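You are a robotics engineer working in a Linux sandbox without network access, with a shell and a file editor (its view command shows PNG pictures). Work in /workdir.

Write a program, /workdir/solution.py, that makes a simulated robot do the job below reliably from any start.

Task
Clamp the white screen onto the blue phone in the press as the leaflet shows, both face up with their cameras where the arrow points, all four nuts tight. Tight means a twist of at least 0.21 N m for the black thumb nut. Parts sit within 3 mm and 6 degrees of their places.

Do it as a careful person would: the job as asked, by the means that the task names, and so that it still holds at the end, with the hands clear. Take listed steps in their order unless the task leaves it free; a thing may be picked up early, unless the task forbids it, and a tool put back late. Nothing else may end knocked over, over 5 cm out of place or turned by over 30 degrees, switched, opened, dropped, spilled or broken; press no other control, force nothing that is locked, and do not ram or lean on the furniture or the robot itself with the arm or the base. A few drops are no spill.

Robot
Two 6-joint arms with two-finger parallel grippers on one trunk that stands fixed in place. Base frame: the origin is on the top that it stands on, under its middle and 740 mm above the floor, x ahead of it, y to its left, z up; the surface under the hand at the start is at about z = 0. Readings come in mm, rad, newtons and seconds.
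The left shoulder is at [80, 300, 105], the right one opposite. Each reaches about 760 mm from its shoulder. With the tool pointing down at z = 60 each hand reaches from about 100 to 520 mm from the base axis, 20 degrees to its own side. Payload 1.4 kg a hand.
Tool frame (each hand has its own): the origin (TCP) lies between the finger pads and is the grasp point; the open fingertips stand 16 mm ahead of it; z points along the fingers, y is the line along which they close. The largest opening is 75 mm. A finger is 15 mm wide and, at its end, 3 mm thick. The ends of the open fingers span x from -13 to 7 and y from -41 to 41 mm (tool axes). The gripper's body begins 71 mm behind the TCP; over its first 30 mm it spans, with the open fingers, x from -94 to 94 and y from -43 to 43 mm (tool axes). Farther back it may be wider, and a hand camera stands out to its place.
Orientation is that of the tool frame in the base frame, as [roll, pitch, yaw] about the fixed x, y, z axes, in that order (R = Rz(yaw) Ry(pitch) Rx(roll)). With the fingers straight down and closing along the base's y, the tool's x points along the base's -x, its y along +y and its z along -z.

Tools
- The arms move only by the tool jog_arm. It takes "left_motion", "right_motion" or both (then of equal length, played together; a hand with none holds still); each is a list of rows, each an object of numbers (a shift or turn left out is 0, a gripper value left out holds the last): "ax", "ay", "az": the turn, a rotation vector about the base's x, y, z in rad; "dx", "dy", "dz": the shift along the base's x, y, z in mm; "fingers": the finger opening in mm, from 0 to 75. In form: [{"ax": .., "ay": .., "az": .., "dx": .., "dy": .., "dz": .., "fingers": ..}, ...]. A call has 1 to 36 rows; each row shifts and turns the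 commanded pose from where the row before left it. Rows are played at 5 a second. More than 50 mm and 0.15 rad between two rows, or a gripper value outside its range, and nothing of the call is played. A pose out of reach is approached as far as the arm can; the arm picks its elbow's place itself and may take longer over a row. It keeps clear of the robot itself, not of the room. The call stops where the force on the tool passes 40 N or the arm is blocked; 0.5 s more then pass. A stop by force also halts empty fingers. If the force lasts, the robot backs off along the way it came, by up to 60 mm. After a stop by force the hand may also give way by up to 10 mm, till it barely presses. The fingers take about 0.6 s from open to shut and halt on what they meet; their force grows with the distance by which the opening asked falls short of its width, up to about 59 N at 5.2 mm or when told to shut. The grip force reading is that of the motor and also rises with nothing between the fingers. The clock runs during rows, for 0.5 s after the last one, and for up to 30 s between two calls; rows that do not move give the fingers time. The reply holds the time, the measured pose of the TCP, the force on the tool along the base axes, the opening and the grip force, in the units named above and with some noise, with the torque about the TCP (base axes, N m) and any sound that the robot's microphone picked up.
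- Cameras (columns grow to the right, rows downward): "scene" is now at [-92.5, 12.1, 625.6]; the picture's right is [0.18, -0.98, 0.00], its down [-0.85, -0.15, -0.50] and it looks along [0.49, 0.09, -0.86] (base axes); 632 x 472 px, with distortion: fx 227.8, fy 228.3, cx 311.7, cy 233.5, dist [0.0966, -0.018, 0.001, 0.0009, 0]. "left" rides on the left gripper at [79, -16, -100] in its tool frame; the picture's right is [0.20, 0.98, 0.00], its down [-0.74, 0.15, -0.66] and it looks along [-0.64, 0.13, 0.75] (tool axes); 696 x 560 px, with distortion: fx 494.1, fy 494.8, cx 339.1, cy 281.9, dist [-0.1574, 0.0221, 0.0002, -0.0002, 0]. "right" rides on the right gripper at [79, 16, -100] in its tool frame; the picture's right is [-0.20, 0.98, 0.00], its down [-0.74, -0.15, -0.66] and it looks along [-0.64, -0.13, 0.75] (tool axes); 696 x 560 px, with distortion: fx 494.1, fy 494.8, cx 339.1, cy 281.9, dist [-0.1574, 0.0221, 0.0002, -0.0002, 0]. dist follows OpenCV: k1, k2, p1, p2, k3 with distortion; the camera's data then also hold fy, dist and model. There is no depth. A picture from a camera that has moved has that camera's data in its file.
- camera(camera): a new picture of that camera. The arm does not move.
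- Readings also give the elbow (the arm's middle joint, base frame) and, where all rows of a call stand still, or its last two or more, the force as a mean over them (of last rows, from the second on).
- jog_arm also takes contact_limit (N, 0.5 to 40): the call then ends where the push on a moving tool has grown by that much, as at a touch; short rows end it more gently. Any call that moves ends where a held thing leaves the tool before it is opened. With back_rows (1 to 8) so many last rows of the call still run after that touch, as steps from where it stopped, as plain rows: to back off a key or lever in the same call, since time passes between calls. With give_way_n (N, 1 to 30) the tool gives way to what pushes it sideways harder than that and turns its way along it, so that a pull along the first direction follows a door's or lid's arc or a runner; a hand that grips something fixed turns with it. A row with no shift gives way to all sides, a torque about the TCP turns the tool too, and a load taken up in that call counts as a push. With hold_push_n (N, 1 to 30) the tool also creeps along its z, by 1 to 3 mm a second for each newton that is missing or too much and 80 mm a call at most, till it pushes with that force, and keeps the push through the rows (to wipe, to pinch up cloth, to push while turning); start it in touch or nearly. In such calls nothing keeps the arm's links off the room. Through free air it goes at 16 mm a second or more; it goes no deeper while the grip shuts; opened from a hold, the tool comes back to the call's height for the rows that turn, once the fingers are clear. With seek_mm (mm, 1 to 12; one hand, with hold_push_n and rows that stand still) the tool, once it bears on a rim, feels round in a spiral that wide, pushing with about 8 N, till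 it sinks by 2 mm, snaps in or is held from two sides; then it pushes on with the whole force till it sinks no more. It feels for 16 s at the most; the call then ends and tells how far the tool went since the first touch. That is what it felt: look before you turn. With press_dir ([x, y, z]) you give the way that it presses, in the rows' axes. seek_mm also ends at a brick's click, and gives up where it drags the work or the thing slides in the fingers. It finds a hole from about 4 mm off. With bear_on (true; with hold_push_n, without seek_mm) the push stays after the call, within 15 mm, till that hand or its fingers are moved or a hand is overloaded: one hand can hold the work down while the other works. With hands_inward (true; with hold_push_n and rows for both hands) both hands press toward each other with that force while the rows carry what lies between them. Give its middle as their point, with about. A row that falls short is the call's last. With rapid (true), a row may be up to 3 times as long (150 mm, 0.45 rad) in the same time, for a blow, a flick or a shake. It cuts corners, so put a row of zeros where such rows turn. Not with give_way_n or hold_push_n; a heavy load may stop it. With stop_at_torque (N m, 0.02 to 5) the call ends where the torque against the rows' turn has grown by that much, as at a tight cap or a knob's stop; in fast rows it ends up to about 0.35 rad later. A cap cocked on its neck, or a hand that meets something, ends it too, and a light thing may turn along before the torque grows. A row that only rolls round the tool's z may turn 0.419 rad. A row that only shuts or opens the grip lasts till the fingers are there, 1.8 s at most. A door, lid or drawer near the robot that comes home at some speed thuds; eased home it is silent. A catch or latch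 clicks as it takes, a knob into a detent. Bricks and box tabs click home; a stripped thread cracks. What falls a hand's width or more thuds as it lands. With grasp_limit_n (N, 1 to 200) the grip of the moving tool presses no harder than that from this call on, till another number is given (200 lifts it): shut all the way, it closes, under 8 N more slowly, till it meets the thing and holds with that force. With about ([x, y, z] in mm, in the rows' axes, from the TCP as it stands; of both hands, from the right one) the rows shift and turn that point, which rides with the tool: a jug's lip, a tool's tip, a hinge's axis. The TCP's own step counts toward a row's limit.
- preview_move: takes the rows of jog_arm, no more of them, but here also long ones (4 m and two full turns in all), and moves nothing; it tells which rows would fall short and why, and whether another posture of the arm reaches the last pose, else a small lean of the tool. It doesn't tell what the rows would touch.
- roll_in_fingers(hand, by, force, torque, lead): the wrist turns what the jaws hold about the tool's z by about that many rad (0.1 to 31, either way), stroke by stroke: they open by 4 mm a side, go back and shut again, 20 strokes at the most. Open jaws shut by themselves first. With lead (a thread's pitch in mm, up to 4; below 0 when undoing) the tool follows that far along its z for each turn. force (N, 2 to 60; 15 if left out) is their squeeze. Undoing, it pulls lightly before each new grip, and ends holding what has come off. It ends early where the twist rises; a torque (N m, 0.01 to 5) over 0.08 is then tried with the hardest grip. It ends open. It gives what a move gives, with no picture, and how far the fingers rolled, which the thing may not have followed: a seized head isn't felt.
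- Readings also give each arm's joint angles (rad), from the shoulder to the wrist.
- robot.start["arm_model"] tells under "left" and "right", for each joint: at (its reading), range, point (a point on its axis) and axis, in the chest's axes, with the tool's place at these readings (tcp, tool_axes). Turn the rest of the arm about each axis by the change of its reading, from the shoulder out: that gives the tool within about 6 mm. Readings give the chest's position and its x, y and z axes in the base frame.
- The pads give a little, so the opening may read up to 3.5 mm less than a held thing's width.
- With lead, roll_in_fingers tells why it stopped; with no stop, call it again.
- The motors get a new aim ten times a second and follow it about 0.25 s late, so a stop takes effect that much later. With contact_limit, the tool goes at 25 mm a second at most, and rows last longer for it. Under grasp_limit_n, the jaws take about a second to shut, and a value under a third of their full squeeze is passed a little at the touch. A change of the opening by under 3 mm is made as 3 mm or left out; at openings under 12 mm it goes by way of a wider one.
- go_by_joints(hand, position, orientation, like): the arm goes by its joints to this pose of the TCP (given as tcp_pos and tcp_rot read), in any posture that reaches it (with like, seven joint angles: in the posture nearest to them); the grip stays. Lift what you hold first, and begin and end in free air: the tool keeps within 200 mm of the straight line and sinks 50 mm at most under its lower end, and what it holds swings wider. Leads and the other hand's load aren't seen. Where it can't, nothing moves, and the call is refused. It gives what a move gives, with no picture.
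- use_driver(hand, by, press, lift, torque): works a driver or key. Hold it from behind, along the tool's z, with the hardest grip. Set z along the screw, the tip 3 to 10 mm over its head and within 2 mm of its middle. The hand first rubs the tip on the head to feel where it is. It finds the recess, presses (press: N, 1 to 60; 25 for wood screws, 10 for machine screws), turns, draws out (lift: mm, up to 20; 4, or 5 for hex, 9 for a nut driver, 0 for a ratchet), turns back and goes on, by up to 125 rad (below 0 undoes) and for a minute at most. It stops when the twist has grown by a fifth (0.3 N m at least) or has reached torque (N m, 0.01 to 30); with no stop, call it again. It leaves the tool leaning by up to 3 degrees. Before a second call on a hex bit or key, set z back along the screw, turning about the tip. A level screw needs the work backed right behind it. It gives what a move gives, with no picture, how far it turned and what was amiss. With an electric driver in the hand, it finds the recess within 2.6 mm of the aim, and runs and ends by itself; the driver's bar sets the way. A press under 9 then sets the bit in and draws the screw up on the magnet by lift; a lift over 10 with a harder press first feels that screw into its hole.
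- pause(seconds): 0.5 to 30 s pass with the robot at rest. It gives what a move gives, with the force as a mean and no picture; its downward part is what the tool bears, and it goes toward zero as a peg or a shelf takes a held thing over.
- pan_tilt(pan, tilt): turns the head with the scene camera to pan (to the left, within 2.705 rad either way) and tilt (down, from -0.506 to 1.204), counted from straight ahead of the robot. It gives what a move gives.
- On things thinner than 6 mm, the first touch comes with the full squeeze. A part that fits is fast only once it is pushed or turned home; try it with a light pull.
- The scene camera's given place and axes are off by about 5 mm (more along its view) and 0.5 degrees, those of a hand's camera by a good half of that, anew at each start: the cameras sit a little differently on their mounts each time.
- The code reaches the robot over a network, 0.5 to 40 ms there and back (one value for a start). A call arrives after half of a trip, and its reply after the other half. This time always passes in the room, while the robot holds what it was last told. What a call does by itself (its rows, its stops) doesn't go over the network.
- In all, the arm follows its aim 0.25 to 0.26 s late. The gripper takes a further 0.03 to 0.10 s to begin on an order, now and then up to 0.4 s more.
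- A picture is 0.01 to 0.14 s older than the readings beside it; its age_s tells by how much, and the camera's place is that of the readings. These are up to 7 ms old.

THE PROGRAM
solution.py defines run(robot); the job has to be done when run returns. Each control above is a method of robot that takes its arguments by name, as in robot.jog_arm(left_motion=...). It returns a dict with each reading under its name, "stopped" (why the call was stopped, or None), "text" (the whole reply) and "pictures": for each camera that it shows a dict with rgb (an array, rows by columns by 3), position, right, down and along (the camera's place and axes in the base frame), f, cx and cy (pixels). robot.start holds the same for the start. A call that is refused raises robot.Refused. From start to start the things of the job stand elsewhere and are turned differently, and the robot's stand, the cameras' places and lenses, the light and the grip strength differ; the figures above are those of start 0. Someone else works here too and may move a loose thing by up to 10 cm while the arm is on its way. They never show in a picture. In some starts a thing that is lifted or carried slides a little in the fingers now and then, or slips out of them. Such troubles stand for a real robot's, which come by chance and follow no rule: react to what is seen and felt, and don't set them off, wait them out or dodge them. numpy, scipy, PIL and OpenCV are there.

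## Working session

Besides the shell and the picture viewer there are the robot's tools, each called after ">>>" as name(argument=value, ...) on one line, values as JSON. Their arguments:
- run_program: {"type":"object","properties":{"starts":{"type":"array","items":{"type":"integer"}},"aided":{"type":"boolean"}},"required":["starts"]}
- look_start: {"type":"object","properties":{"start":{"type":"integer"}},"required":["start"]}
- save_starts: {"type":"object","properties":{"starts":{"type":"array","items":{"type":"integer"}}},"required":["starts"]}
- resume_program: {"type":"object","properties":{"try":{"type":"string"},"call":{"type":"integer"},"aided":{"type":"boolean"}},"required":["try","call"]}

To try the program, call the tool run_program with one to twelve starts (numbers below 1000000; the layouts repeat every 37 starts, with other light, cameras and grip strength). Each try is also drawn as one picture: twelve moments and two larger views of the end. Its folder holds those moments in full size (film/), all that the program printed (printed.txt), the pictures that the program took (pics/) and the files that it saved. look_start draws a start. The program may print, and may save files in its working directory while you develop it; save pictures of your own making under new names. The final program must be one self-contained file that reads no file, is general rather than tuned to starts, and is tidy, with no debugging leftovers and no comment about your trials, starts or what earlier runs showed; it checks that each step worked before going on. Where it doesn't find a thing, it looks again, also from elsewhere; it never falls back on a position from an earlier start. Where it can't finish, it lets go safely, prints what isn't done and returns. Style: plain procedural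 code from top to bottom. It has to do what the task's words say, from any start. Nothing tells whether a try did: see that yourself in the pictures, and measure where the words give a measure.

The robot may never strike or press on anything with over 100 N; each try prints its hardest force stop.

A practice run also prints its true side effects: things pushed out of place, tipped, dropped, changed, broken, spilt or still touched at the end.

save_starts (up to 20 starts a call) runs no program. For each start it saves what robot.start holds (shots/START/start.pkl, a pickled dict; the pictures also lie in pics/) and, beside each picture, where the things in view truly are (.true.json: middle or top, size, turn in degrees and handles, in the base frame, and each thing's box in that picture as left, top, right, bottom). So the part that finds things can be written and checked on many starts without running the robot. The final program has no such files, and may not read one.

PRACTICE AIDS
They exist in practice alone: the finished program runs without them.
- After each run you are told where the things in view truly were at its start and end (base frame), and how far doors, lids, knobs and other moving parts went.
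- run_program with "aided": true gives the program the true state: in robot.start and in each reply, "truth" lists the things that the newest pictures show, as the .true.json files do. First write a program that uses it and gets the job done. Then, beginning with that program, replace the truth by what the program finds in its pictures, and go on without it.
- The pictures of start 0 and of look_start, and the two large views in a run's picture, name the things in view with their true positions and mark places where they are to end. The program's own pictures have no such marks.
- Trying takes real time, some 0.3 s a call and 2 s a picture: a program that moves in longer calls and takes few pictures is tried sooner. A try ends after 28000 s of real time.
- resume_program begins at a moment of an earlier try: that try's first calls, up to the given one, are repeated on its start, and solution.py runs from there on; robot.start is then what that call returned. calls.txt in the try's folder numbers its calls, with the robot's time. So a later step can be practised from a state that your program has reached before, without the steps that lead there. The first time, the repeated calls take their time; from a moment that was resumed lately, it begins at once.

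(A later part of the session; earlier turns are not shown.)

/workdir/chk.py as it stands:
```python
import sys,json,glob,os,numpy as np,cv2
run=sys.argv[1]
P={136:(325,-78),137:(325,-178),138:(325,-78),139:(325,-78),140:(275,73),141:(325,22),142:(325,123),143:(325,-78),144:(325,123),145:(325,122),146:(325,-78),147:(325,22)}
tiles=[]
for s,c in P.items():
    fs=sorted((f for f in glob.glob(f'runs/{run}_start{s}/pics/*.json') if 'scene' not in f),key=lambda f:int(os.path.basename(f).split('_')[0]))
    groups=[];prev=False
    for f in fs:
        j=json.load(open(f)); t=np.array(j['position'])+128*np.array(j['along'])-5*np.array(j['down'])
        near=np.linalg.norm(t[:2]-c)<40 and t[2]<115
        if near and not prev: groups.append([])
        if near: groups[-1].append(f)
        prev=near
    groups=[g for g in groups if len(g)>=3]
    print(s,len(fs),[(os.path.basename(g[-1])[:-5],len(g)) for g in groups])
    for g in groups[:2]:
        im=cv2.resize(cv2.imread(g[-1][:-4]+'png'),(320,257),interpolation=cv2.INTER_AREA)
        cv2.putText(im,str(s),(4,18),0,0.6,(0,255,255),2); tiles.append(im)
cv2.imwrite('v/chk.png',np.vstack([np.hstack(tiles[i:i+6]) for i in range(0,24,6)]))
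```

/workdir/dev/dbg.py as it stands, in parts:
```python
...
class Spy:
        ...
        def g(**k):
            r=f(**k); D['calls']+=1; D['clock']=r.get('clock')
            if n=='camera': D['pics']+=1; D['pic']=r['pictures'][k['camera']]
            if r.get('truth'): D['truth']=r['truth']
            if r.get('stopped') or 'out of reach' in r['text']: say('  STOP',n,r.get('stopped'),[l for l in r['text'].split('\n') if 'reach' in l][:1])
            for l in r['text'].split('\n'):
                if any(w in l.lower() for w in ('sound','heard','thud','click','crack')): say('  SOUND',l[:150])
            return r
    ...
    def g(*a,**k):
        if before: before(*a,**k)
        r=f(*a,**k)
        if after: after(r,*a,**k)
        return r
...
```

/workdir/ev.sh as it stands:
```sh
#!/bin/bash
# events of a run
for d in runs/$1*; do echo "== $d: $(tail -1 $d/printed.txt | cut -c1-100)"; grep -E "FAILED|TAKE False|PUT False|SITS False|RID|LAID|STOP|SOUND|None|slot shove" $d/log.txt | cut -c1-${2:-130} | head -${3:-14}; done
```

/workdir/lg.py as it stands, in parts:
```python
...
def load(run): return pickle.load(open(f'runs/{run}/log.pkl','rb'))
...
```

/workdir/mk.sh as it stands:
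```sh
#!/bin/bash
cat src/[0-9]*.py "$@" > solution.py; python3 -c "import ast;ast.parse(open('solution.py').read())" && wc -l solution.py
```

```bash
cd /workdir; ./ev.sh 051 130 60 | grep -v "PUT False\|TAKE False" | cut -c1-150; for d in runs/051_start*; do echo -n "$(grep -c '^.* NUT' $d/log.txt) "; done; echo; n=$(grep -n "STOP.*40\|STOP.*force" runs/051_start149/log.txt | head -1 | cut -d: -f1); sed -n "$((n-12)),$((n+5))p" runs/051_start149/log.txt | cut -c1-200
```

```text
== runs/051_start148: Done: the screen is clamped on the phone and all four nuts are tight.
[113 p41] PLAN stop left slot None cost 4.8 seat [-6.5, -2.0, -1.57, 0.0, -0.2] gap 45 at (552.2 245.6 0.3 y170.6 t0.1)
[118 p43] APPROACH FAILED
[118 p43] PLAN stop left slot None cost 7.2 seat [-6.5, -2.0, -1.57, -0.26, -0.2] gap 45 at (552.2 247.9 0.2 y170.6 t0.1)
[134 p46] LAID
[166 p55]   STOP jog_arm stopped in row 1 (left hand): the held thing left the tool; the commanded pose is now the measured one []
[168 p55] RID None
== runs/051_start149: Done: the screen is clamped on the phone and all four nuts are tight.
[60 p25] APPROACH FAILED
[62 p26] APPROACH FAILED
[261 p82]   STOP jog_arm stopped in row 2 (right hand): the force on the tool passed its limit at 40 N (the readings are from afte
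== runs/051_start150: Done: the screen is clamped on the phone and all four nuts are tight.
[142 p48] LAID
[142 p48] RID None
[223 p69] APPROACH FAILED
[230 p71]   STOP jog_arm stopped in row 2 (left hand): the held thing left the tool; the commanded pose is now the measured one []
[241 p73] PLAN phone left slot None cost 3.8 seat [0.0, 0.0, 3.14, 0.13, 0.0] gap 75 at (382.2 272.5 0.4 y-105.3 t0.4)
== runs/051_start151: Done: the screen is clamped on the phone and all four nuts are tight.
[343 p103] LAID
[343 p103] RID None
== runs/051_start152: Done: the screen is clamped on the phone and all four nuts are tight.
[193 p58]   STOP jog_arm None ["right hand out of reach, approached as far as the arm can: row 1 (row 1: the arm would meet the ro
[194 p58] APPROACH FAILED
[439 p125] APPROACH FAILED
== runs/051_start153: Done: the screen is clamped on the phone and all four nuts are tight.
[108 p39] PLAN stop left slot None cost 6.7 seat [-6.5, -2.0, -1.57, 0.0, -0.28] gap 45 at (576.9 372.8 -0.9 y171.5 t0.1)
[114 p41] APPROACH FAILED
[114 p41] PLAN stop left slot None cost 6.8 seat [-2.0, -6.5, 3.14, 0.52, -0.2] gap 45 at (576.5 373.5 0.7 y171.6 t0.1)
[128 p44] LAID
== runs/051_start154: Done: the screen is clamped on the phone and all four nuts are tight.
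[143 p48] APPROACH FAILED
== runs/051_start155: Done: the screen is clamped on the phone and all four nuts are tight.
== runs/051_start156: Done: the screen is clamped on the phone and all four nuts are tight.
[409 p125] PLAN nut right slot None cost 5.6 seat [0.0, 0.0, 0.0, -0.13, 0.1] gap 46 at (112.9 -382.8 2.5 y0.3 t0.1)
[412 p126]   STOP jog_arm None ["right hand out of reach, approached as far as the arm can: row 3 (row 3: the arm would meet the r
[413 p126] APPROACH FAILED
[413 p126] PLAN nut right slot None cost 10.0 seat [0.0, 0.0, 0.0, -0.13, 0.1] gap 46 at (111.2 -380.6 2.4 y0.3 t0.1)
[416 p127]   STOP jog_arm None ["right hand out of reach, approached as far as the arm can: row 2 (row 2: the arm would meet the r
[417 p127] APPROACH FAILED
[417 p127] PLAN nut right slot None cost 11.9 seat [0.0, 0.0, 0.0, 0.0, 0.1] gap 46 at (111.6 -380.6 2.7 y0.3 t0.1)
[420 p128]   STOP jog_arm None ["right hand out of reach, approached as far as the arm can: row 2 (row 2: the arm would meet the r
[421 p128] APPROACH FAILED
[421 p128] PLAN nut right slot None cost 12.4 seat [0.0, 0.0, 0.26, -0.26, 0.1] gap 46 at (112.2 -380.9 2.6 y0.3 t0.1)
[424 p129]   STOP jog_arm None ["right hand out of reach, approached as far as the arm can: row 2 (row 2: the arm would meet the r
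[425 p129] APPROACH FAILED
[428 p130]   STOP jog_arm None ["right hand out of reach, approached as far as the arm can: row 2 (row 2: the arm would meet the r
[429 p130] APPROACH FAILED
[429 p130] PLAN nut right slot None cost 16.2 seat [0.0, 0.0, 6.02, 0.0, 0.2] gap 46 at (110.6 -381.8 2.6 y0.3 t0.1)
[432 p131]   STOP jog_arm None ["right hand out of reach, approached as far as the arm can: row 2 (row 2: the arm would meet the r
[433 p131] APPROACH FAILED
[433 p131] PLAN nut right slot None cost 15.5 seat [0.0, 0.0, 0.0, -0.26, 0.2] gap 46 at (112.9 -381.2 2.6 y0.3 t0.1)
[443 p133]   STOP jog_arm None ["right hand out of reach, approached as far as the arm can: row 2 (row 2: the arm would meet the r
[444 p133]   STOP jog_arm None ["right hand out of reach, approached as far as the arm can: row 1 (row 1: the arm would meet the r
[447 p133]   STOP jog_arm stopped in row 7 (right hand): the force on the tool changed by as much as was asked; the commanded pose
[449 p133] LAID
[449 p133] RID None
== runs/051_start157: Done: the screen is clamped on the phone and all four nuts are tight.
[116 p39] APPROACH FAILED
[187 p55]   STOP jog_arm stopped in row 5 (right hand): the held thing left the tool; the commanded pose is now the measured one [
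[191 p56] APPROACH FAILED
== runs/051_start158: Done: the screen is clamped on the phone and all four nuts are tight.
== runs/051_start159: Done: the screen is clamped on the phone and all four nuts are tight.
16 20 20 16 16 16 16 20 16 20 24 16 
[253 p80] SITS True spring
[253 p80] PLAN spring right slot 0 cost 1.6 seat [0.0, 0.0, 4.19, 0.13, 0.0] gap 35 at (249.8 -375.4 -0.6 y0.1 t0.0)
[256 p81] press right none
[256 p81]  refit spring 0.00 0 d [ 0.  0. -0. -0.  0.  0.]
[256 p81]  refit nut 0.00 0 d [ 0.  0.  0.  0. -0.  0.]
[256 p81]  refit nut 0.97 149 d [-0.8 -0.2 -0.4  0.   0.  -0. ]
[256 p81]  refit nut 1.00 316 d [-0.8  0.9 -0.2  0.   0.  -0. ]
[256 p81]  refit spring 1.00 287 d [-0.8  0.4  0.1  0.   0.1  0. ]
[257 p81]   settle True [-1.2  1.4  0.9  0.2 -0.1  0.1] F [0.4 1.  2.2]
[258 p82]  refit spring 1.00 330 d [ 0.1 -0.4 -0.4 -0.   0.1  0. ]
[259 p82]   settle True [-0.7  0.4  0.2  0.2 -0.1 -0.3] F [0.9 0.6 1.7]
[260 p82]   mv 1 miss [ 0.2 -0.3 -0.3 -0.   0.  -0.1] F [0.1 0.7 1.9]
[261 p82]   STOP jog_arm stopped in row 2 (right hand): the force on the tool passed its limit at 40 N (the readings are from after the stop); the commanded pose is now the measured one []
[263 p83]  refit spring 0.90 215 d [-1.   0.  -0.2  0.5 -0.3  0.1]
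[263 p83] TAKE True gap 15.7 grip 7.6
[265 p84]  refit spring 0.81 193 d [ 0.1 -0.  -0.2  0.2  0.2  0. ]
[265 p84] press right 0.67 804 (325.1 -78.4 0.0 y-89.9 t0.0)
[266 p84]   settle True [ 0.5  0.2 -0.7  0.1  0.1 -0.2] F [1.6 0.7 1.5]
```

```bash
cd /workdir && ./mk.sh && awk 'length>120' solution.py | wc -l && grep -c "dev only\|pickle\|truth" solution.py; tail -3 solution.py; cp solution.py final_052.py
```

```text
2322 solution.py
0
0
            get_rid_of_load(hand)
        park(hand)
    print("Not done: " + undone if undone else "Done: the screen is clamped on the phone and all four nuts are tight.")
```

>>> run_program(starts=[160,161,162,163,164,165,166,167,168,169,170,171])

```text
start 160: the program ran to its end; ended at 1051 s after 688 calls; force stops 0; side effects: none; picture: runs/052_start160/film.png
truly, at the start (base frame, mm): corner stop middle [225.0, 86.0, 7.0], turned 166.0 degrees; corner stop middle [149.0, -108.0, 7.0], turned -16.0 degrees; corner stop middle [86.0, 132.0, 7.0], turned -1.0 degrees; corner stop middle [175.0, -25.0, 7.0], turned 52.0 degrees; blue phone body middle [413.0, 136.0, 14.0], turned -109.0 degrees; white screen middle [428.0, -14.0, 11.0], turned -90.0 degrees; yellow foam pad middle [353.0, 306.0, 5.0], turned -1.0 degrees; red press plate middle [437.0, -311.0, 17.0], turned -94.0 degrees; rubber spring middle [251.0, -123.0, 6.0], turned -98.0 degrees; rubber spring middle [305.0, -255.0, 6.0], turned -114.0 degrees; rubber spring middle [468.0, -105.0, 6.0], turned -30.0 degrees; black thumb nut middle [283.0, -361.0, 7.0], turned 116.0 degrees; black thumb nut middle [411.0, -529.0, 7.0], turned -33.0 degrees; black thumb nut middle [214.0, -209.0, 7.0], turned 13.0 degrees; leaflet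 middle [619.0, -77.0, 133.0], turned -90.0 degrees
truly, at the end (base frame, mm): corner stop middle [294.0, -142.0, 22.0], turned -180.0 degrees; corner stop middle [294.0, -13.0, 22.0], turned 90.0 degrees; red press plate middle [326.0, -78.0, 51.0], turned -90.0 degrees; rubber spring middle [361.0, 20.0, 46.0], turned -67.0 degrees; rubber spring middle [360.0, -176.0, 46.0], turned 142.0 degrees; black thumb nut middle [360.0, 20.0, 59.0], turned -167.0 degrees; black thumb nut middle [290.0, 20.0, 59.0], turned 63.0 degrees; black thumb nut middle [290.0, -176.0, 59.0], turned 19.0 degrees; black thumb nut middle [360.0, -176.0, 59.0], turned 46.0 degrees; leaflet middle [619.0, -77.0, 133.0], turned -90.0 degrees
Done: the screen is clamped on the phone and all four nuts are tight.

start 161: the program ran to its end; ended at 1183 s after 794 calls; force stops 0; side effects: none; picture: runs/052_start161/film.png
truly, at the start (base frame, mm): corner stop middle [259.0, 233.0, 7.0], turned -63.0 degrees; corner stop middle [167.0, -45.0, 7.0], turned 121.0 degrees; corner stop middle [259.0, 303.0, 7.0], turned -42.0 degrees; corner stop middle [198.0, 160.0, 7.0], turned -139.0 degrees; blue phone body middle [371.0, 167.0, 5.0], turned -72.0 degrees; white screen middle [423.0, -8.0, 10.0], turned -83.0 degrees; yellow foam pad middle [532.0, 301.0, 5.0], turned 33.0 degrees; red press plate middle [382.0, -394.0, 17.0], turned -176.0 degrees; rubber spring middle [158.0, -161.0, 6.0], turned -91.0 degrees; rubber spring middle [330.0, -269.0, 6.0], turned -132.0 degrees; black thumb nut middle [234.0, -211.0, 7.0], turned 20.0 degrees; black thumb nut middle [448.0, -161.0, 7.0], turned -33.0 degrees; black thumb nut middle [277.0, -278.0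, 7.0], turned -124.0 degrees; black thumb nut middle [458.0, -518.0, 7.0], turned -131.0 degrees; leaflet middle [608.0, -18.0, 133.0], turned -87.0 degrees
truly, at the end (base frame, mm): corner stop middle [294.0, -141.0, 22.0], turned -179.0 degrees; corner stop middle [294.0, -13.0, 22.0], turned 89.0 degrees; red press plate middle [325.0, -78.0, 51.0], turned -90.0 degrees; rubber spring middle [361.0, -176.0, 46.0], turned 150.0 degrees; rubber spring middle [359.0, 20.0, 46.0], turned 113.0 degrees; black thumb nut middle [290.0, -176.0, 59.0], turned -134.0 degrees; black thumb nut middle [290.0, 20.0, 59.0], turned -55.0 degrees; black thumb nut middle [360.0, -176.0, 59.0], turned 161.0 degrees; black thumb nut middle [360.0, 20.0, 59.0], turned -44.0 degrees; leaflet middle [608.0, -18.0, 133.0], turned -87.0 degrees
Done: the screen is clamped on the phone and all four nuts are tight.

start 162: the program ran to its end; ended at 1106 s after 713 calls; force stops 0; side effects: none; picture: runs/052_start162/film.png
truly, at the start (base frame, mm): corner stop middle [12.0, 190.0, 7.0], turned -126.0 degrees; corner stop middle [128.0, 70.0, 7.0], turned -26.0 degrees; corner stop middle [295.0, -209.0, 7.0], turned 107.0 degrees; corner stop middle [190.0, -42.0, 7.0], turned 162.0 degrees; blue phone body middle [279.0, 104.0, 15.0], turned -49.0 degrees; white screen middle [401.0, 23.0, 12.0], turned -45.0 degrees; yellow foam pad middle [175.0, 196.0, 5.0], turned 57.0 degrees; red press plate middle [720.0, -244.0, 17.0], turned 37.0 degrees; rubber spring middle [561.0, -313.0, 6.0], turned -59.0 degrees; rubber spring middle [478.0, -261.0, 6.0], turned 55.0 degrees; rubber spring middle [599.0, -206.0, 6.0], turned 138.0 degrees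; rubber spring middle [250.0, -284.0, 6.0], turned -37.0 degrees; black thumb nut middle [527.0, -71.0, 7.0], turned -150.0 degrees; black thumb nut middle [308.0, -334.0, 7.0], turned 53.0 degrees; black thumb nut middle [357.0, -451.0, 7.0], turned 107.0 degrees; black thumb nut middle [519.0, -414.0, 7.0], turned 66.0 degrees
truly, at the end (base frame, mm): corner stop middle [379.0, -175.0, 22.0], turned -135.0 degrees; corner stop middle [332.0, -41.0, 22.0], turned 46.0 degrees; corner stop middle [423.0, -132.0, 22.0], turned -45.0 degrees; blue phone body middle [355.0, -109.0, 19.0], turned -45.0 degrees; yellow foam pad middle [355.0, -108.0, 30.0], turned 135.0 degrees; red press plate middle [355.0, -108.0, 51.0], turned 135.0 degrees; rubber spring middle [449.0, -153.0, 46.0], turned -37.0 degrees; rubber spring middle [399.0, -202.0, 46.0], turned 116.0 degrees; rubber spring middle [311.0, -14.0, 46.0], turned 151.0 degrees; black thumb nut middle [449.0, -152.0, 59.0], turned 85.0 degrees; black thumb nut middle [261.0, -63.0, 59.0], turned -68.0 degrees; black thumb nut middle [400.0, -202.0, 59.0], turned -61.0 degrees; black thumb nut middle [311.0, -14.0, 59.0], turned 80.0 degrees; leaflet middle [563.0, 100.0, 133.0], turned -45.0 degrees
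Done: the screen is clamped on the phone and all four nuts are tight.

start 163: the program ran to its end; ended at 1063 s after 729 calls; force stops 0; side effects: none; picture: runs/052_start163/film.png
truly, at the start (base frame, mm): corner stop middle [285.0, 265.0, 7.0], turned -110.0 degrees; corner stop middle [310.0, 335.0, 7.0], turned -11.0 degrees; corner stop middle [168.0, 248.0, 7.0], turned 57.0 degrees; corner stop middle [97.0, 153.0, 7.0], turned -57.0 degrees; blue phone body middle [438.0, 142.0, 15.0], turned -100.0 degrees; white screen middle [422.0, -9.0, 10.0], turned -86.0 degrees; yellow foam pad middle [325.0, 150.0, 5.0], turned -74.0 degrees; red press plate middle [424.0, -375.0, 17.0], turned -80.0 degrees; rubber spring middle [167.0, -187.0, 6.0], turned -138.0 degrees; rubber spring middle [220.0, 49.0, 6.0], turned 7.0 degrees; rubber spring middle [175.0, -130.0, 6.0], turned 6.0 degrees; rubber spring middle [471.0, -204.0, 6.0], turned 99.0 degrees; black thumb nut middle [257.0, -334.0, 7.0], turned -36.0 degrees; black thumb nut middle [218.0, -266.0, 7.0], turned -68.0 degrees; black thumb nut middle [239.0, -103.0, 7.0], turned -108.0 degrees; black thumb nut middle [194.0, -512.0, 7.0], turned 68.0 degrees
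truly, at the end (base frame, mm): corner stop middle [294.0, -13.0, 22.0], turned 89.0 degrees; corner stop middle [356.0, -13.0, 22.0], turned 0.0 degrees; corner stop middle [294.0, -141.0, 22.0], turned -180.0 degrees; corner stop middle [356.0, -141.0, 22.0], turned -92.0 degrees; white screen middle [325.0, -77.0, 24.0], turned -90.0 degrees; yellow foam pad middle [325.0, -76.0, 30.0], turned -90.0 degrees; red press plate middle [325.0, -77.0, 51.0], turned -90.0 degrees; rubber spring middle [290.0, -175.0, 46.0], turned -66.0 degrees; rubber spring middle [360.0, -176.0, 46.0], turned -97.0 degrees; rubber spring middle [290.0, 21.0, 46.0], turned -126.0 degrees; black thumb nut middle [290.0, -176.0, 59.0], turned -14.0 degrees; black thumb nut middle [360.0, -176.0, 59.0], turned 149.0 degrees; black thumb nut middle [360.0, 20.0, 59.0], turned -140.0 degrees; black thumb nut middle [290.0, 20.0, 59.0], turned 141.0 degrees; leaflet middle [600.0, 3.0, 133.0], turned -89.0 degrees
Done: the screen is clamped on the phone and all four nuts are tight.

start 164: the program ran to its end; ended at 1132 s after 734 calls; force stops 0; side effects: none; picture: runs/052_start164/film.png
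truly, at the start (base frame, mm): corner stop middle [260.0, 94.0, 7.0], turned -117.0 degrees; corner stop middle [247.0, -92.0, 7.0], turned -112.0 degrees; corner stop middle [159.0, 79.0, 7.0], turned 48.0 degrees; corner stop middle [55.0, 97.0, 7.0], turned -89.0 degrees; blue phone body middle [358.0, 156.0, 4.0], turned -110.0 degrees; white screen middle [439.0, -13.0, 12.0], turned -90.0 degrees; yellow foam pad middle [490.0, 280.0, 5.0], turned 90.0 degrees; red press plate middle [434.0, -487.0, 17.0], turned 86.0 degrees; rubber spring middle [308.0, -249.0, 6.0], turned -70.0 degrees; rubber spring middle [159.0, -53.0, 6.0], turned -163.0 degrees; rubber spring middle [231.0, -230.0, 6.0], turned -11.0 degrees; black thumb nut middle [264.0, -393.0, 7.0], turned -1.0 degrees; black thumb nut middle [420.0, -147.0, 7.0], turned -154.0 degrees; leaflet middle [601.0, -144.0, 133.0], turned -89.0 degrees
truly, at the end (base frame, mm): corner stop middle [294.0, -142.0, 22.0], turned 180.0 degrees; corner stop middle [295.0, -13.0, 22.0], turned 90.0 degrees; red press plate middle [325.0, -78.0, 52.0], turned 90.0 degrees; rubber spring middle [360.0, 20.0, 46.0], turned 136.0 degrees; rubber spring middle [360.0, -176.0, 46.0], turned 60.0 degrees; black thumb nut middle [290.0, -176.0, 59.0], turned -141.0 degrees; black thumb nut middle [360.0, 20.0, 59.0], turned 163.0 degrees; black thumb nut middle [290.0, 20.0, 59.0], turned -94.0 degrees; black thumb nut middle [360.0, -176.0, 59.0], turned -3.0 degrees; leaflet middle [601.0, -144.0, 133.0], turned -89.0 degrees
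Done: the screen is clamped on the phone and all four nuts are tight.

start 165: the program ran to its end; ended at 1136 s after 786 calls; force stops 0; side effects: none; picture: runs/052_start165/film.png
truly, at the start (base frame, mm): corner stop middle [122.0, -110.0, 7.0], turned 176.0 degrees; corner stop middle [349.0, 190.0, 7.0], turned 151.0 degrees; corner stop middle [197.0, -129.0, 7.0], turned 110.0 degrees; corner stop middle [497.0, 96.0, 7.0], turned 173.0 degrees; blue phone body middle [342.0, 83.0, 4.0], turned -80.0 degrees; white screen middle [439.0, -136.0, 12.0], turned -98.0 degrees; yellow foam pad middle [302.0, 293.0, 5.0], turned 134.0 degrees; red press plate middle [405.0, -404.0, 17.0], turned 71.0 degrees; rubber spring middle [440.0, -568.0, 6.0], turned 150.0 degrees; rubber spring middle [104.0, -527.0, 6.0], turned 127.0 degrees; rubber spring middle [154.0, -285.0, 6.0], turned -94.0 degrees; rubber spring middle [216.0, -260.0, 6.0], turned -65.0 degrees; black thumb nut middle [364.0, -629.0, 7.0], turned 1.0 degrees; black thumb nut middle [253.0, -513.0, 7.0], turned -138.0 degrees; black thumb nut middle [300.0, -678.0, 7.0], turned 36.0 degrees; black thumb nut middle [283.0, -612.0, 7.0], turned -16.0 degrees
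truly, at the end (base frame, mm): corner stop middle [356.0, -242.0, 22.0], turned -90.0 degrees; corner stop middle [356.0, -114.0, 22.0], turned 4.0 degrees; corner stop middle [295.0, -242.0, 22.0], turned 179.0 degrees; corner stop middle [294.0, -114.0, 22.0], turned 90.0 degrees; white screen middle [325.0, -178.0, 24.0], turned -90.0 degrees; yellow foam pad middle [326.0, -178.0, 30.0], turned 90.0 degrees; red press plate middle [325.0, -178.0, 51.0], turned 90.0 degrees; rubber spring middle [360.0, -80.0, 46.0], turned -44.0 degrees; rubber spring middle [360.0, -276.0, 46.0], turned 98.0 degrees; rubber spring middle [290.0, -275.0, 46.0], turned 38.0 degrees; rubber spring middle [290.0, -80.0, 46.0], turned 40.0 degrees; black thumb nut middle [360.0, -80.0, 59.0], turned 14.0 degrees; black thumb nut middle [360.0, -275.0, 59.0], turned 18.0 degrees; black thumb nut middle [290.0, -276.0, 59.0], turned -119.0 degrees; black thumb nut middle [290.0, -79.0, 59.0], turned -159.0 degrees; leaflet middle [616.0, -200.0, 133.0], turned -89.0 degrees
Done: the screen is clamped on the phone and all four nuts are tight.

start 166: the program ran to its end; ended at 1216 s after 792 calls; force stops 1, the hardest at 48 N; side effects: none; picture: runs/052_start166/film.png
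truly, at the start (base frame, mm): corner stop middle [427.0, -53.0, 7.0], turned 172.0 degrees; corner stop middle [211.0, 83.0, 7.0], turned -22.0 degrees; corner stop middle [60.0, 137.0, 7.0], turned 173.0 degrees; corner stop middle [250.0, 170.0, 7.0], turned -103.0 degrees; blue phone body middle [403.0, 251.0, 12.0], turned -84.0 degrees; white screen middle [433.0, 104.0, 12.0], turned -95.0 degrees; yellow foam pad middle [240.0, 344.0, 5.0], turned 13.0 degrees; red press plate middle [495.0, -308.0, 17.0], turned -22.0 degrees; rubber spring middle [343.0, -191.0, 6.0], turned 172.0 degrees; rubber spring middle [388.0, -115.0, 6.0], turned -144.0 degrees; rubber spring middle [246.0, -287.0, 6.0], turned 3.0 degrees; rubber spring middle [136.0, -94.0, 6.0], turned -17.0 degrees; black thumb nut middle [208.0, -32.0, 7.0], turned 57.0 degrees; black thumb nut middle [167.0, -320.0, 7.0], turned 165.0 degrees; black thumb nut middle [257.0, -184.0, 7.0], turned 33.0 degrees; leaflet middle [602.0, 47.0, 133.0], turned -92.0 degrees
truly, at the end (base frame, mm): corner stop middle [294.0, -42.0, 22.0], turned -180.0 degrees; corner stop middle [294.0, 87.0, 22.0], turned 89.0 degrees; red press plate middle [325.0, 22.0, 52.0], turned 90.0 degrees; rubber spring middle [360.0, -75.0, 46.0], turned -97.0 degrees; rubber spring middle [360.0, 121.0, 46.0], turned 157.0 degrees; black thumb nut middle [290.0, 120.0, 59.0], turned -93.0 degrees; black thumb nut middle [360.0, -76.0, 59.0], turned 81.0 degrees; black thumb nut middle [290.0, -76.0, 59.0], turned 126.0 degrees; black thumb nut middle [360.0, 120.0, 59.0], turned -11.0 degrees; leaflet middle [602.0, 47.0, 133.0], turned -92.0 degrees
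Done: the screen is clamped on the phone and all four nuts are tight.

start 167: the program ran to its end; ended at 1130 s after 791 calls; force stops 0; side effects: none; picture: runs/052_start167/film.png
truly, at the start (base frame, mm): corner stop middle [213.0, 47.0, 7.0], turned 167.0 degrees; corner stop middle [28.0, 92.0, 7.0], turned 20.0 degrees; corner stop middle [469.0, -76.0, 7.0], turned -66.0 degrees; corner stop middle [132.0, -130.0, 7.0], turned -83.0 degrees; blue phone body middle [265.0, 98.0, 13.0], turned -37.0 degrees; white screen middle [394.0, 1.0, 12.0], turned -51.0 degrees; yellow foam pad middle [167.0, 169.0, 5.0], turned 42.0 degrees; red press plate middle [632.0, -234.0, 17.0], turned -45.0 degrees; rubber spring middle [497.0, -125.0, 6.0], turned -144.0 degrees; rubber spring middle [493.0, -381.0, 6.0], turned 48.0 degrees; rubber spring middle [201.0, -60.0, 6.0], turned -133.0 degrees; black thumb nut middle [586.0, -389.0, 7.0], turned 65.0 degrees; black thumb nut middle [708.0, -402.0, 7.0], turned 32.0 degrees; black thumb nut middle [345.0, -204.0, 7.0], turned -35.0 degrees; black thumb nut middle [395.0, -356.0, 7.0], turned 98.0 degrees; leaflet middle [567.0, 76.0, 133.0], turned -44.0 degrees
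truly, at the end (base frame, mm): corner stop middle [422.0, -132.0, 22.0], turned -44.0 degrees; corner stop middle [379.0, -175.0, 22.0], turned -135.0 degrees; blue phone body middle [354.0, -108.0, 19.0], turned -45.0 degrees; white screen middle [356.0, -108.0, 24.0], turned -45.0 degrees; yellow foam pad middle [355.0, -108.0, 30.0], turned -45.0 degrees; red press plate middle [355.0, -108.0, 52.0], turned -45.0 degrees; rubber spring middle [449.0, -153.0, 46.0], turned 180.0 degrees; black thumb nut middle [400.0, -202.0, 59.0], turned 27.0 degrees; black thumb nut middle [311.0, -14.0, 59.0], turned 10.0 degrees; black thumb nut middle [449.0, -152.0, 59.0], turned -159.0 degrees; black thumb nut middle [261.0, -63.0, 59.0], turned -24.0 degrees; leaflet middle [567.0, 76.0, 133.0], turned -44.0 degrees
Done: the screen is clamped on the phone and all four nuts are tight.

start 168: the program ran to its end; ended at 1180 s after 784 calls; force stops 0; side effects: none; picture: runs/052_start168/film.png
truly, at the start (base frame, mm): corner stop middle [184.0, -62.0, 7.0], turned -62.0 degrees; corner stop middle [155.0, 38.0, 7.0], turned 53.0 degrees; corner stop middle [252.0, -115.0, 7.0], turned -86.0 degrees; corner stop middle [191.0, 78.0, 7.0], turned -81.0 degrees; blue phone body middle [273.0, 136.0, 15.0], turned -46.0 degrees; white screen middle [381.0, 2.0, 10.0], turned -47.0 degrees; yellow foam pad middle [114.0, 159.0, 5.0], turned -128.0 degrees; red press plate middle [600.0, -309.0, 17.0], turned 146.0 degrees; rubber spring middle [210.0, -181.0, 6.0], turned 133.0 degrees; rubber spring middle [675.0, -133.0, 6.0], turned -80.0 degrees; rubber spring middle [391.0, -349.0, 6.0], turned -144.0 degrees; rubber spring middle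 [320.0, -198.0, 6.0], turned 61.0 degrees; black thumb nut middle [521.0, -476.0, 7.0], turned -7.0 degrees; black thumb nut middle [249.0, -213.0, 7.0], turned -66.0 degrees; black thumb nut middle [506.0, -107.0, 7.0], turned 31.0 degrees; black thumb nut middle [374.0, -245.0, 7.0], turned -176.0 degrees
truly, at the end (base frame, mm): yellow foam pad middle [354.0, -108.0, 30.0], turned -45.0 degrees; red press plate middle [355.0, -109.0, 52.0], turned 135.0 degrees; rubber spring middle [262.0, -63.0, 46.0], turned -137.0 degrees; black thumb nut middle [449.0, -152.0, 59.0], turned -22.0 degrees; black thumb nut middle [261.0, -63.0, 59.0], turned 173.0 degrees; black thumb nut middle [400.0, -202.0, 59.0], turned -31.0 degrees; black thumb nut middle [311.0, -14.0, 59.0], turned 36.0 degrees; leaflet middle [537.0, 110.0, 133.0], turned -49.0 degrees
Done: the screen is clamped on the phone and all four nuts are tight.

start 169: the program ran to its end; ended at 1225 s after 768 calls; force stops 0; side effects: none; picture: runs/052_start169/film.png
truly, at the start (base frame, mm): corner stop middle [187.0, 92.0, 7.0], turned -51.0 degrees; corner stop middle [241.0, 30.0, 7.0], turned 86.0 degrees; corner stop middle [524.0, 157.0, 7.0], turned -143.0 degrees; corner stop middle [244.0, 170.0, 7.0], turned 103.0 degrees; blue phone body middle [387.0, 129.0, 10.0], turned -73.0 degrees; white screen middle [439.0, -29.0, 12.0], turned -96.0 degrees; yellow foam pad middle [288.0, 310.0, 5.0], turned -145.0 degrees; red press plate middle [399.0, -346.0, 17.0], turned -89.0 degrees; rubber spring middle [179.0, -282.0, 6.0], turned 10.0 degrees; rubber spring middle [239.0, -25.0, 6.0], turned -77.0 degrees; rubber spring middle [193.0, -538.0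, 6.0], turned -120.0 degrees; black thumb nut middle [206.0, -95.0, 7.0], turned -146.0 degrees; black thumb nut middle [316.0, -588.0, 7.0], turned 54.0 degrees; black thumb nut middle [154.0, -226.0, 7.0], turned -14.0 degrees; leaflet middle [599.0, -124.0, 133.0], turned -89.0 degrees
truly, at the end (base frame, mm): corner stop middle [356.0, -142.0, 22.0], turned -90.0 degrees; corner stop middle [294.0, -142.0, 22.0], turned -180.0 degrees; corner stop middle [294.0, -14.0, 22.0], turned 89.0 degrees; corner stop middle [356.0, -14.0, 22.0], turned 3.0 degrees; blue phone body middle [326.0, -78.0, 19.0], turned -90.0 degrees; white screen middle [325.0, -78.0, 24.0], turned -90.0 degrees; yellow foam pad middle [325.0, -77.0, 30.0], turned 90.0 degrees; red press plate middle [325.0, -78.0, 52.0], turned -90.0 degrees; rubber spring middle [290.0, 20.0, 47.0], turned -172.0 degrees; rubber spring middle [290.0, -175.0, 46.0], turned -55.0 degrees; black thumb nut middle [290.0, -176.0, 59.0], turned -141.0 degrees; black thumb nut middle [360.0, 20.0, 59.0], turned 89.0 degrees; black thumb nut middle [360.0, -176.0, 59.0], turned -150.0 degrees; black thumb nut middle [290.0, 20.0, 59.0], turned 136.0 degrees; leaflet middle [599.0, -124.0, 133.0], turned -89.0 degrees
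Done: the screen is clamped on the phone and all four nuts are tight.

start 170: the program ran to its end; ended at 1024 s after 663 calls; force stops 0; side effects: none; picture: runs/052_start170/film.png
truly, at the start (base frame, mm): corner stop middle [510.0, 422.0, 7.0], turned -75.0 degrees; corner stop middle [351.0, 492.0, 7.0], turned 14.0 degrees; corner stop middle [220.0, 206.0, 7.0], turned -31.0 degrees; corner stop middle [149.0, 131.0, 7.0], turned -32.0 degrees; blue phone body middle [376.0, 333.0, 9.0], turned -71.0 degrees; white screen middle [461.0, 172.0, 12.0], turned -99.0 degrees; yellow foam pad middle [154.0, 497.0, 5.0], turned 102.0 degrees; red press plate middle [535.0, -225.0, 17.0], turned -9.0 degrees; rubber spring middle [477.0, 46.0, 6.0], turned 51.0 degrees; rubber spring middle [226.0, 54.0, 6.0], turned 101.0 degrees; rubber spring middle [283.0, -76.0, 6.0], turned 26.0 degrees; rubber spring middle [322.0, -282.0, 6.0], turned 40.0 degrees; black thumb nut middle [409.0, -23.0, 7.0], turned 161.0 degrees; black thumb nut middle [476.0, -16.0, 7.0], turned -26.0 degrees; black thumb nut middle [209.0, -52.0, 7.0], turned 116.0 degrees; black thumb nut middle [217.0, -237.0, 7.0], turned 58.0 degrees
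truly, at the end (base frame, mm): corner stop middle [294.0, 58.0, 22.0], turned -178.0 degrees; corner stop middle [294.0, 187.0, 22.0], turned 89.0 degrees; red press plate middle [326.0, 122.0, 51.0], turned 90.0 degrees; rubber spring middle [360.0, 220.0, 46.0], turned 113.0 degrees; black thumb nut middle [360.0, 24.0, 59.0], turned 58.0 degrees; black thumb nut middle [360.0, 220.0, 59.0], turned -84.0 degrees; black thumb nut middle [290.0, 220.0, 59.0], turned 105.0 degrees; black thumb nut middle [290.0, 24.0, 59.0], turned 127.0 degrees; leaflet middle [619.0, 123.0, 133.0], turned -90.0 degrees
Done: the screen is clamped on the phone and all four nuts are tight.

start 171: the program ran to its end; ended at 1021 s after 680 calls; force stops 0; side effects: none; picture: runs/052_start171/film.png
truly, at the start (base frame, mm): corner stop middle [303.0, 36.0, 7.0], turned -134.0 degrees; corner stop middle [126.0, 2.0, 7.0], turned 106.0 degrees; corner stop middle [214.0, -73.0, 7.0], turned -163.0 degrees; corner stop middle [213.0, 45.0, 7.0], turned -146.0 degrees; blue phone body middle [453.0, 57.0, 15.0], turned -82.0 degrees; white screen middle [439.0, -162.0, 11.0], turned -97.0 degrees; yellow foam pad middle [439.0, 247.0, 5.0], turned -37.0 degrees; red press plate middle [439.0, -587.0, 17.0], turned -91.0 degrees; rubber spring middle [244.0, -261.0, 6.0], turned 3.0 degrees; rubber spring middle [347.0, -641.0, 6.0], turned -155.0 degrees; rubber spring middle [294.0, -339.0, 6.0], turned -62.0 degrees; rubber spring middle [235.0, -327.0, 6.0], turned 75.0 degrees; black thumb nut middle [192.0, -133.0, 7.0], turned 3.0 degrees; black thumb nut middle [398.0, -357.0, 7.0], turned 180.0 degrees; black thumb nut middle [106.0,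 -536.0, 7.0], turned -81.0 degrees; leaflet middle [610.0, -154.0, 133.0], turned -89.0 degrees
truly, at the end (base frame, mm): corner stop middle [356.0, -114.0, 22.0], turned 2.0 degrees; corner stop middle [294.0, -114.0, 22.0], turned 88.0 degrees; corner stop middle [294.0, -242.0, 22.0], turned -180.0 degrees; corner stop middle [356.0, -242.0, 22.0], turned -89.0 degrees; blue phone body middle [326.0, -178.0, 19.0], turned -90.0 degrees; white screen middle [324.0, -178.0, 24.0], turned -90.0 degrees; yellow foam pad middle [325.0, -177.0, 30.0], turned -90.0 degrees; red press plate middle [325.0, -178.0, 51.0], turned -90.0 degrees; rubber spring middle [360.0, -80.0, 46.0], turned 114.0 degrees; rubber spring middle [360.0, -275.0, 46.0], turned 69.0 degrees; rubber spring middle [290.0, -276.0, 46.0], turned 113.0 degrees; rubber spring middle [290.0, -80.0, 46.0], turned 70.0 degrees; black thumb nut middle [360.0, -276.0, 59.0], turned 149.0 degrees; black thumb nut middle [290.0, -276.0, 59.0], turned 10.0 degrees; black thumb nut middle [360.0, -80.0, 59.0], turned -133.0 degrees; black thumb nut middle [290.0, -80.0, 59.0], turned -76.0 degrees
Done: the screen is clamped on the phone and all four nuts are tight.
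```

```bash
cd /workdir && sed -i 's/^P=.*/P={160:(325,-78),161:(325,-78),162:(355,-108),163:(325,-78),164:(325,-78),165:(325,-178),166:(325,22),167:(355,-108),168:(355,-108),169:(325,-78),170:(325,122),171:(325,-178)}/; s/^    print(s,len.*/    pass/; s/(320,257)/(240,193)/' chk.py && python3 chk.py 052 && cat > seq.py <<'E'
import json,glob,os,numpy as np
exec([l for l in open('chk.py') if l.startswith('P=')][0])
for s,c in P.items():
    fs=sorted((f for f in glob.glob(f'runs/052_start{s}/pics/*.json') if 'scene' not in f),key=lambda f:int(os.path.basename(f).split('_')[0]))
    G=[]
    for f in fs:
        j=json.load(open(f)); t=np.array(j['position'])+128*np.array(j['along'])-5*np.array(j['down']); n=int(os.path.basename(f).split('_')[0])
        d=t[:2]-c; a=np.radians(-45 if c[0]==355 else -90); u=abs(d@[np.cos(a),np.sin(a)]); v=abs(d@[-np.sin(a),np.cos(a)])
        k='P' if u<115 and v<55 and t[2]<135 else 'b' if t[2]<100 else 'h'
        if G and G[-1][0]==k and (k=='h' or np.linalg.norm(t[:2]-G[-1][1][:2])<28): G[-1][2]+=1
        else: G.append([k,t,1,n])
    last=max(i for i,g in enumerate(G) if g[0]=='b'); first=min(i for i,g in enumerate(G) if g[0]=='b' and g[2]>=2)
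    print(s,' '.join(g[0]+str(g[2])+('' if (g[0]=='b' and g[2]==3) or (g[0]=='P' and g[2]>=3) else '@%d'%g[3]) for g in G[first:last+2]))
E
python3 seq.py
```

```text
160 b3 P4 b3 P3 b1@114 b3 P3 b3 P3 b3 P3 b4@187 b1@209 P3 b3 P3 b3 P3 b3 P5 b3 P5 b3 P5 b3 P5 b3 P3 b3 P3 b3 P3 b3 P3
161 b3 P3 b3 P3 b3 P3 b3 P3 b3 P3 b2@181 b3 P3 b3 P3 b3 P4 b3 P5 b3 P11 b3 P5 b3 P14 b3 P3 b3 P3 b3 P3 b3 P3
162 b3 P3 b3 P3 b3 P3 h1@135 b1@138 h3@141 b3 b3 P3 b3 P3 b3 P3 b3 P3 b3 P3 b3 P7 b3 P5 b3 P5 b3 P5 b3 P3 b3 P3 b3 P3 b3 P5
163 b3 P3 b3 P3 b3 P3 b3 P3 b3 P3 b3 b2@206 P3 b3 P3 b3 P4 b3 P11 b3 P5 b3 P11 b3 P5 b3 P3 b3 P3 b3 P3 b3 P3
164 b3 P3 b3 P3 b3 P3 b3 b3 h1@158 b3 P3 b3 P3 b3 P3 b3 P3 b3 P3 b3 P5 b3 P5 b3 P5 b3 P5 b3 P3 b3 P3 b3 P3 b3 P3
165 b3 P7 b3 P3 b3 P3 b3 P4 b3 P3 b3 P3 b3 P3 b3 P3 b3 P5 b3 P5 b3 P21 h1@456 b1@458 h1@465 P5 b3 P3 b3 P3 b3 P3 b3 P3
166 b3 P3 b3 P3 b3 P3 b3 P3 b3 P3 b3 P3 b3 h1@250 b3 P3 b3 P3 b3 P5 b3 P7 b3 P4 h2@394 P10 b3 P7 b3 P3 b3 P3 b3 P3 b3 P5
167 b3 P3 b3 P3 b3 P4 b3 P3 b3 P3 b2@189 b3 P2@218 h1@225 P6 b3 P3 b3 P3 b3 P7 b3 P5 b3 P7 b3 P7 b3 P3 b3 P3 b3 P3 b3 h1@511
168 b3 P3 b3 P3 b3 P3 b3 P3 b3 P3 b5@215 P3 b3 b1@279 b3 P1@291 P3 b3 P3 b3 P7 b3 P2@374 b3 b3 P1@404 h1@406 b2@414 h1@420 b3 P7 b3 h1@476 P2@478 b3 h1@498 P1@500 h1@506 b3 P4 b3 P5 b2@593 P2@623 b2@652 P1@681 b1@696 P1@710 b1@725 P1@742 b1@754 P1@767 b1@778 P1@795 b1@806 P1@817
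169 b3 P3 b3 P3 b3 P3 b3 P3 b3 P3 b3 P3 b3 P3 b3 P4 b3 P5 b3 P5 b3 P9 b3 P5 b3 P3 b3 P3 b3 P3 b3 P4
170 b3 P3 b3 P3 b3 P3 b3 P3 b3 P3 b3 P3 b3 P4 b3 P4 b3 P5 b3 P5 b3 P5 b1@334 b1@336 b3 P5 b3 P3 b3 P3 b3 P3 b3 P6
171 b3 P3 b3 P3 b3 P3 b3 P3 b3 P3 b3 P3 b3 P3 b3 P3 b3 P9 b3 P5 b3 P5 b3 P9 b3 P3 b3 P3 b3 P3 b3 P3
```

View /workdir/v/chk.png

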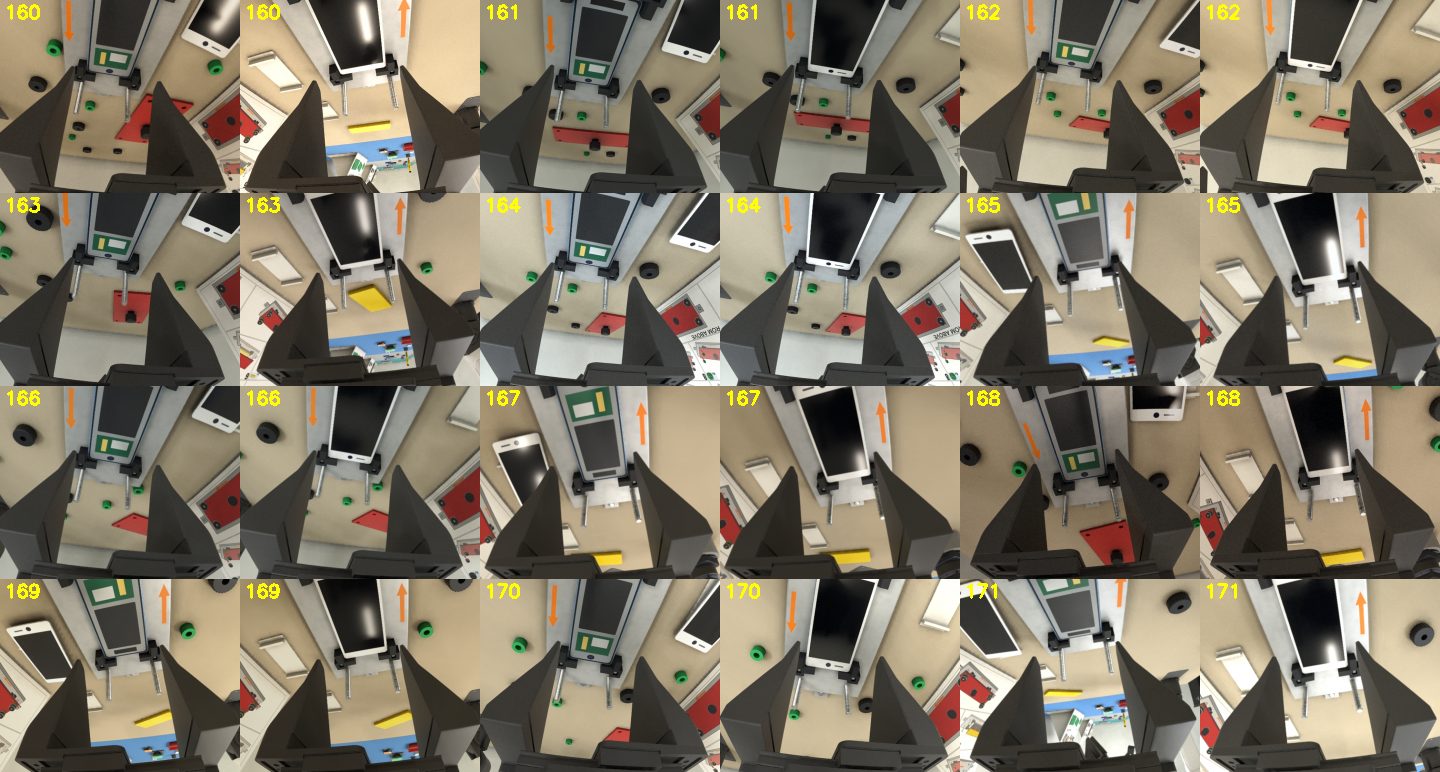

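```bash
cd /workdir && cat > an.py <<'E'
import glob,os,cv2,numpy as np
rows=[]
for s,a,b in ((165,425,470),(166,378,412),(167,205,240),(168,368,424)):
    fs=sorted((f for f in glob.glob(f'runs/052_start{s}/pics/*.png') if 'scene' not in f and a<=int(os.path.basename(f).split('_')[0])<=b),key=lambda f:int(os.path.basename(f).split('_')[0]))
    fs=[fs[i] for i in np.linspace(0,len(fs)-1,min(8,len(fs))).round().astype(int)]
    T=[cv2.resize(cv2.imread(f),(232,187),interpolation=cv2.INTER_AREA) for f in fs]
    for t,f in zip(T,fs): cv2.putText(t,f'{s}:{os.path.basename(f)[:3]}',(3,15),0,0.5,(0,255,255),2)
    rows.append(np.hstack(T+[np.zeros_like(T[0])]*(8-len(T))))
cv2.imwrite('v/an.png',np.vstack(rows))
E
python3 an.py
```

```text
(no output)
```

View /workdir/v/an.png

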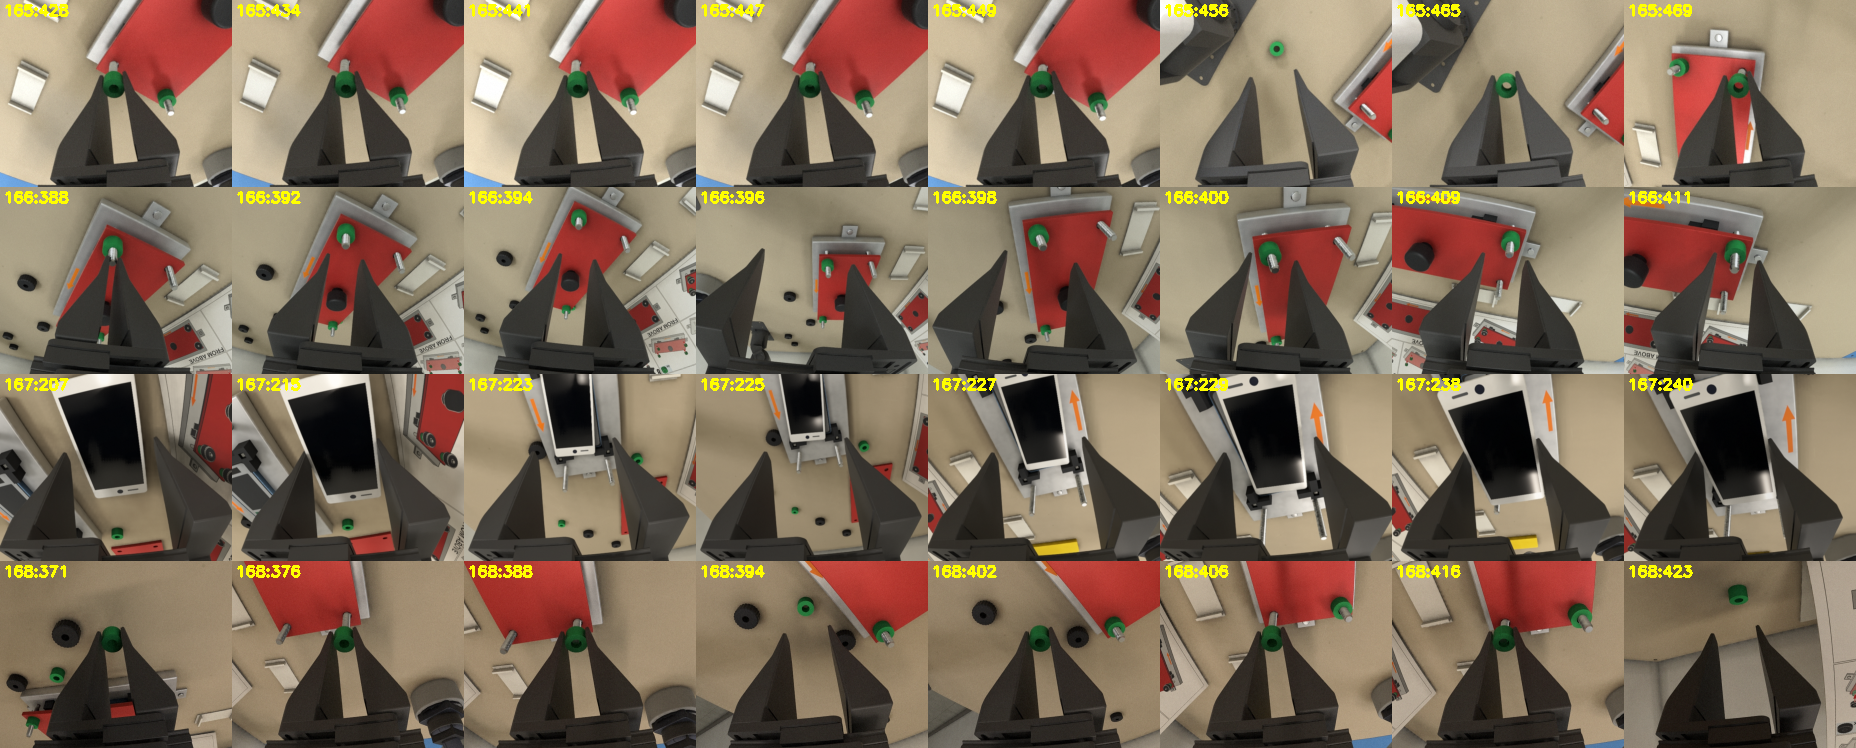

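```bash
cd /workdir && cmp solution.py runs/052_start171/solution.py && echo "solution.py is the version of the last run"
```

```text
solution.py is the version of the last run
```

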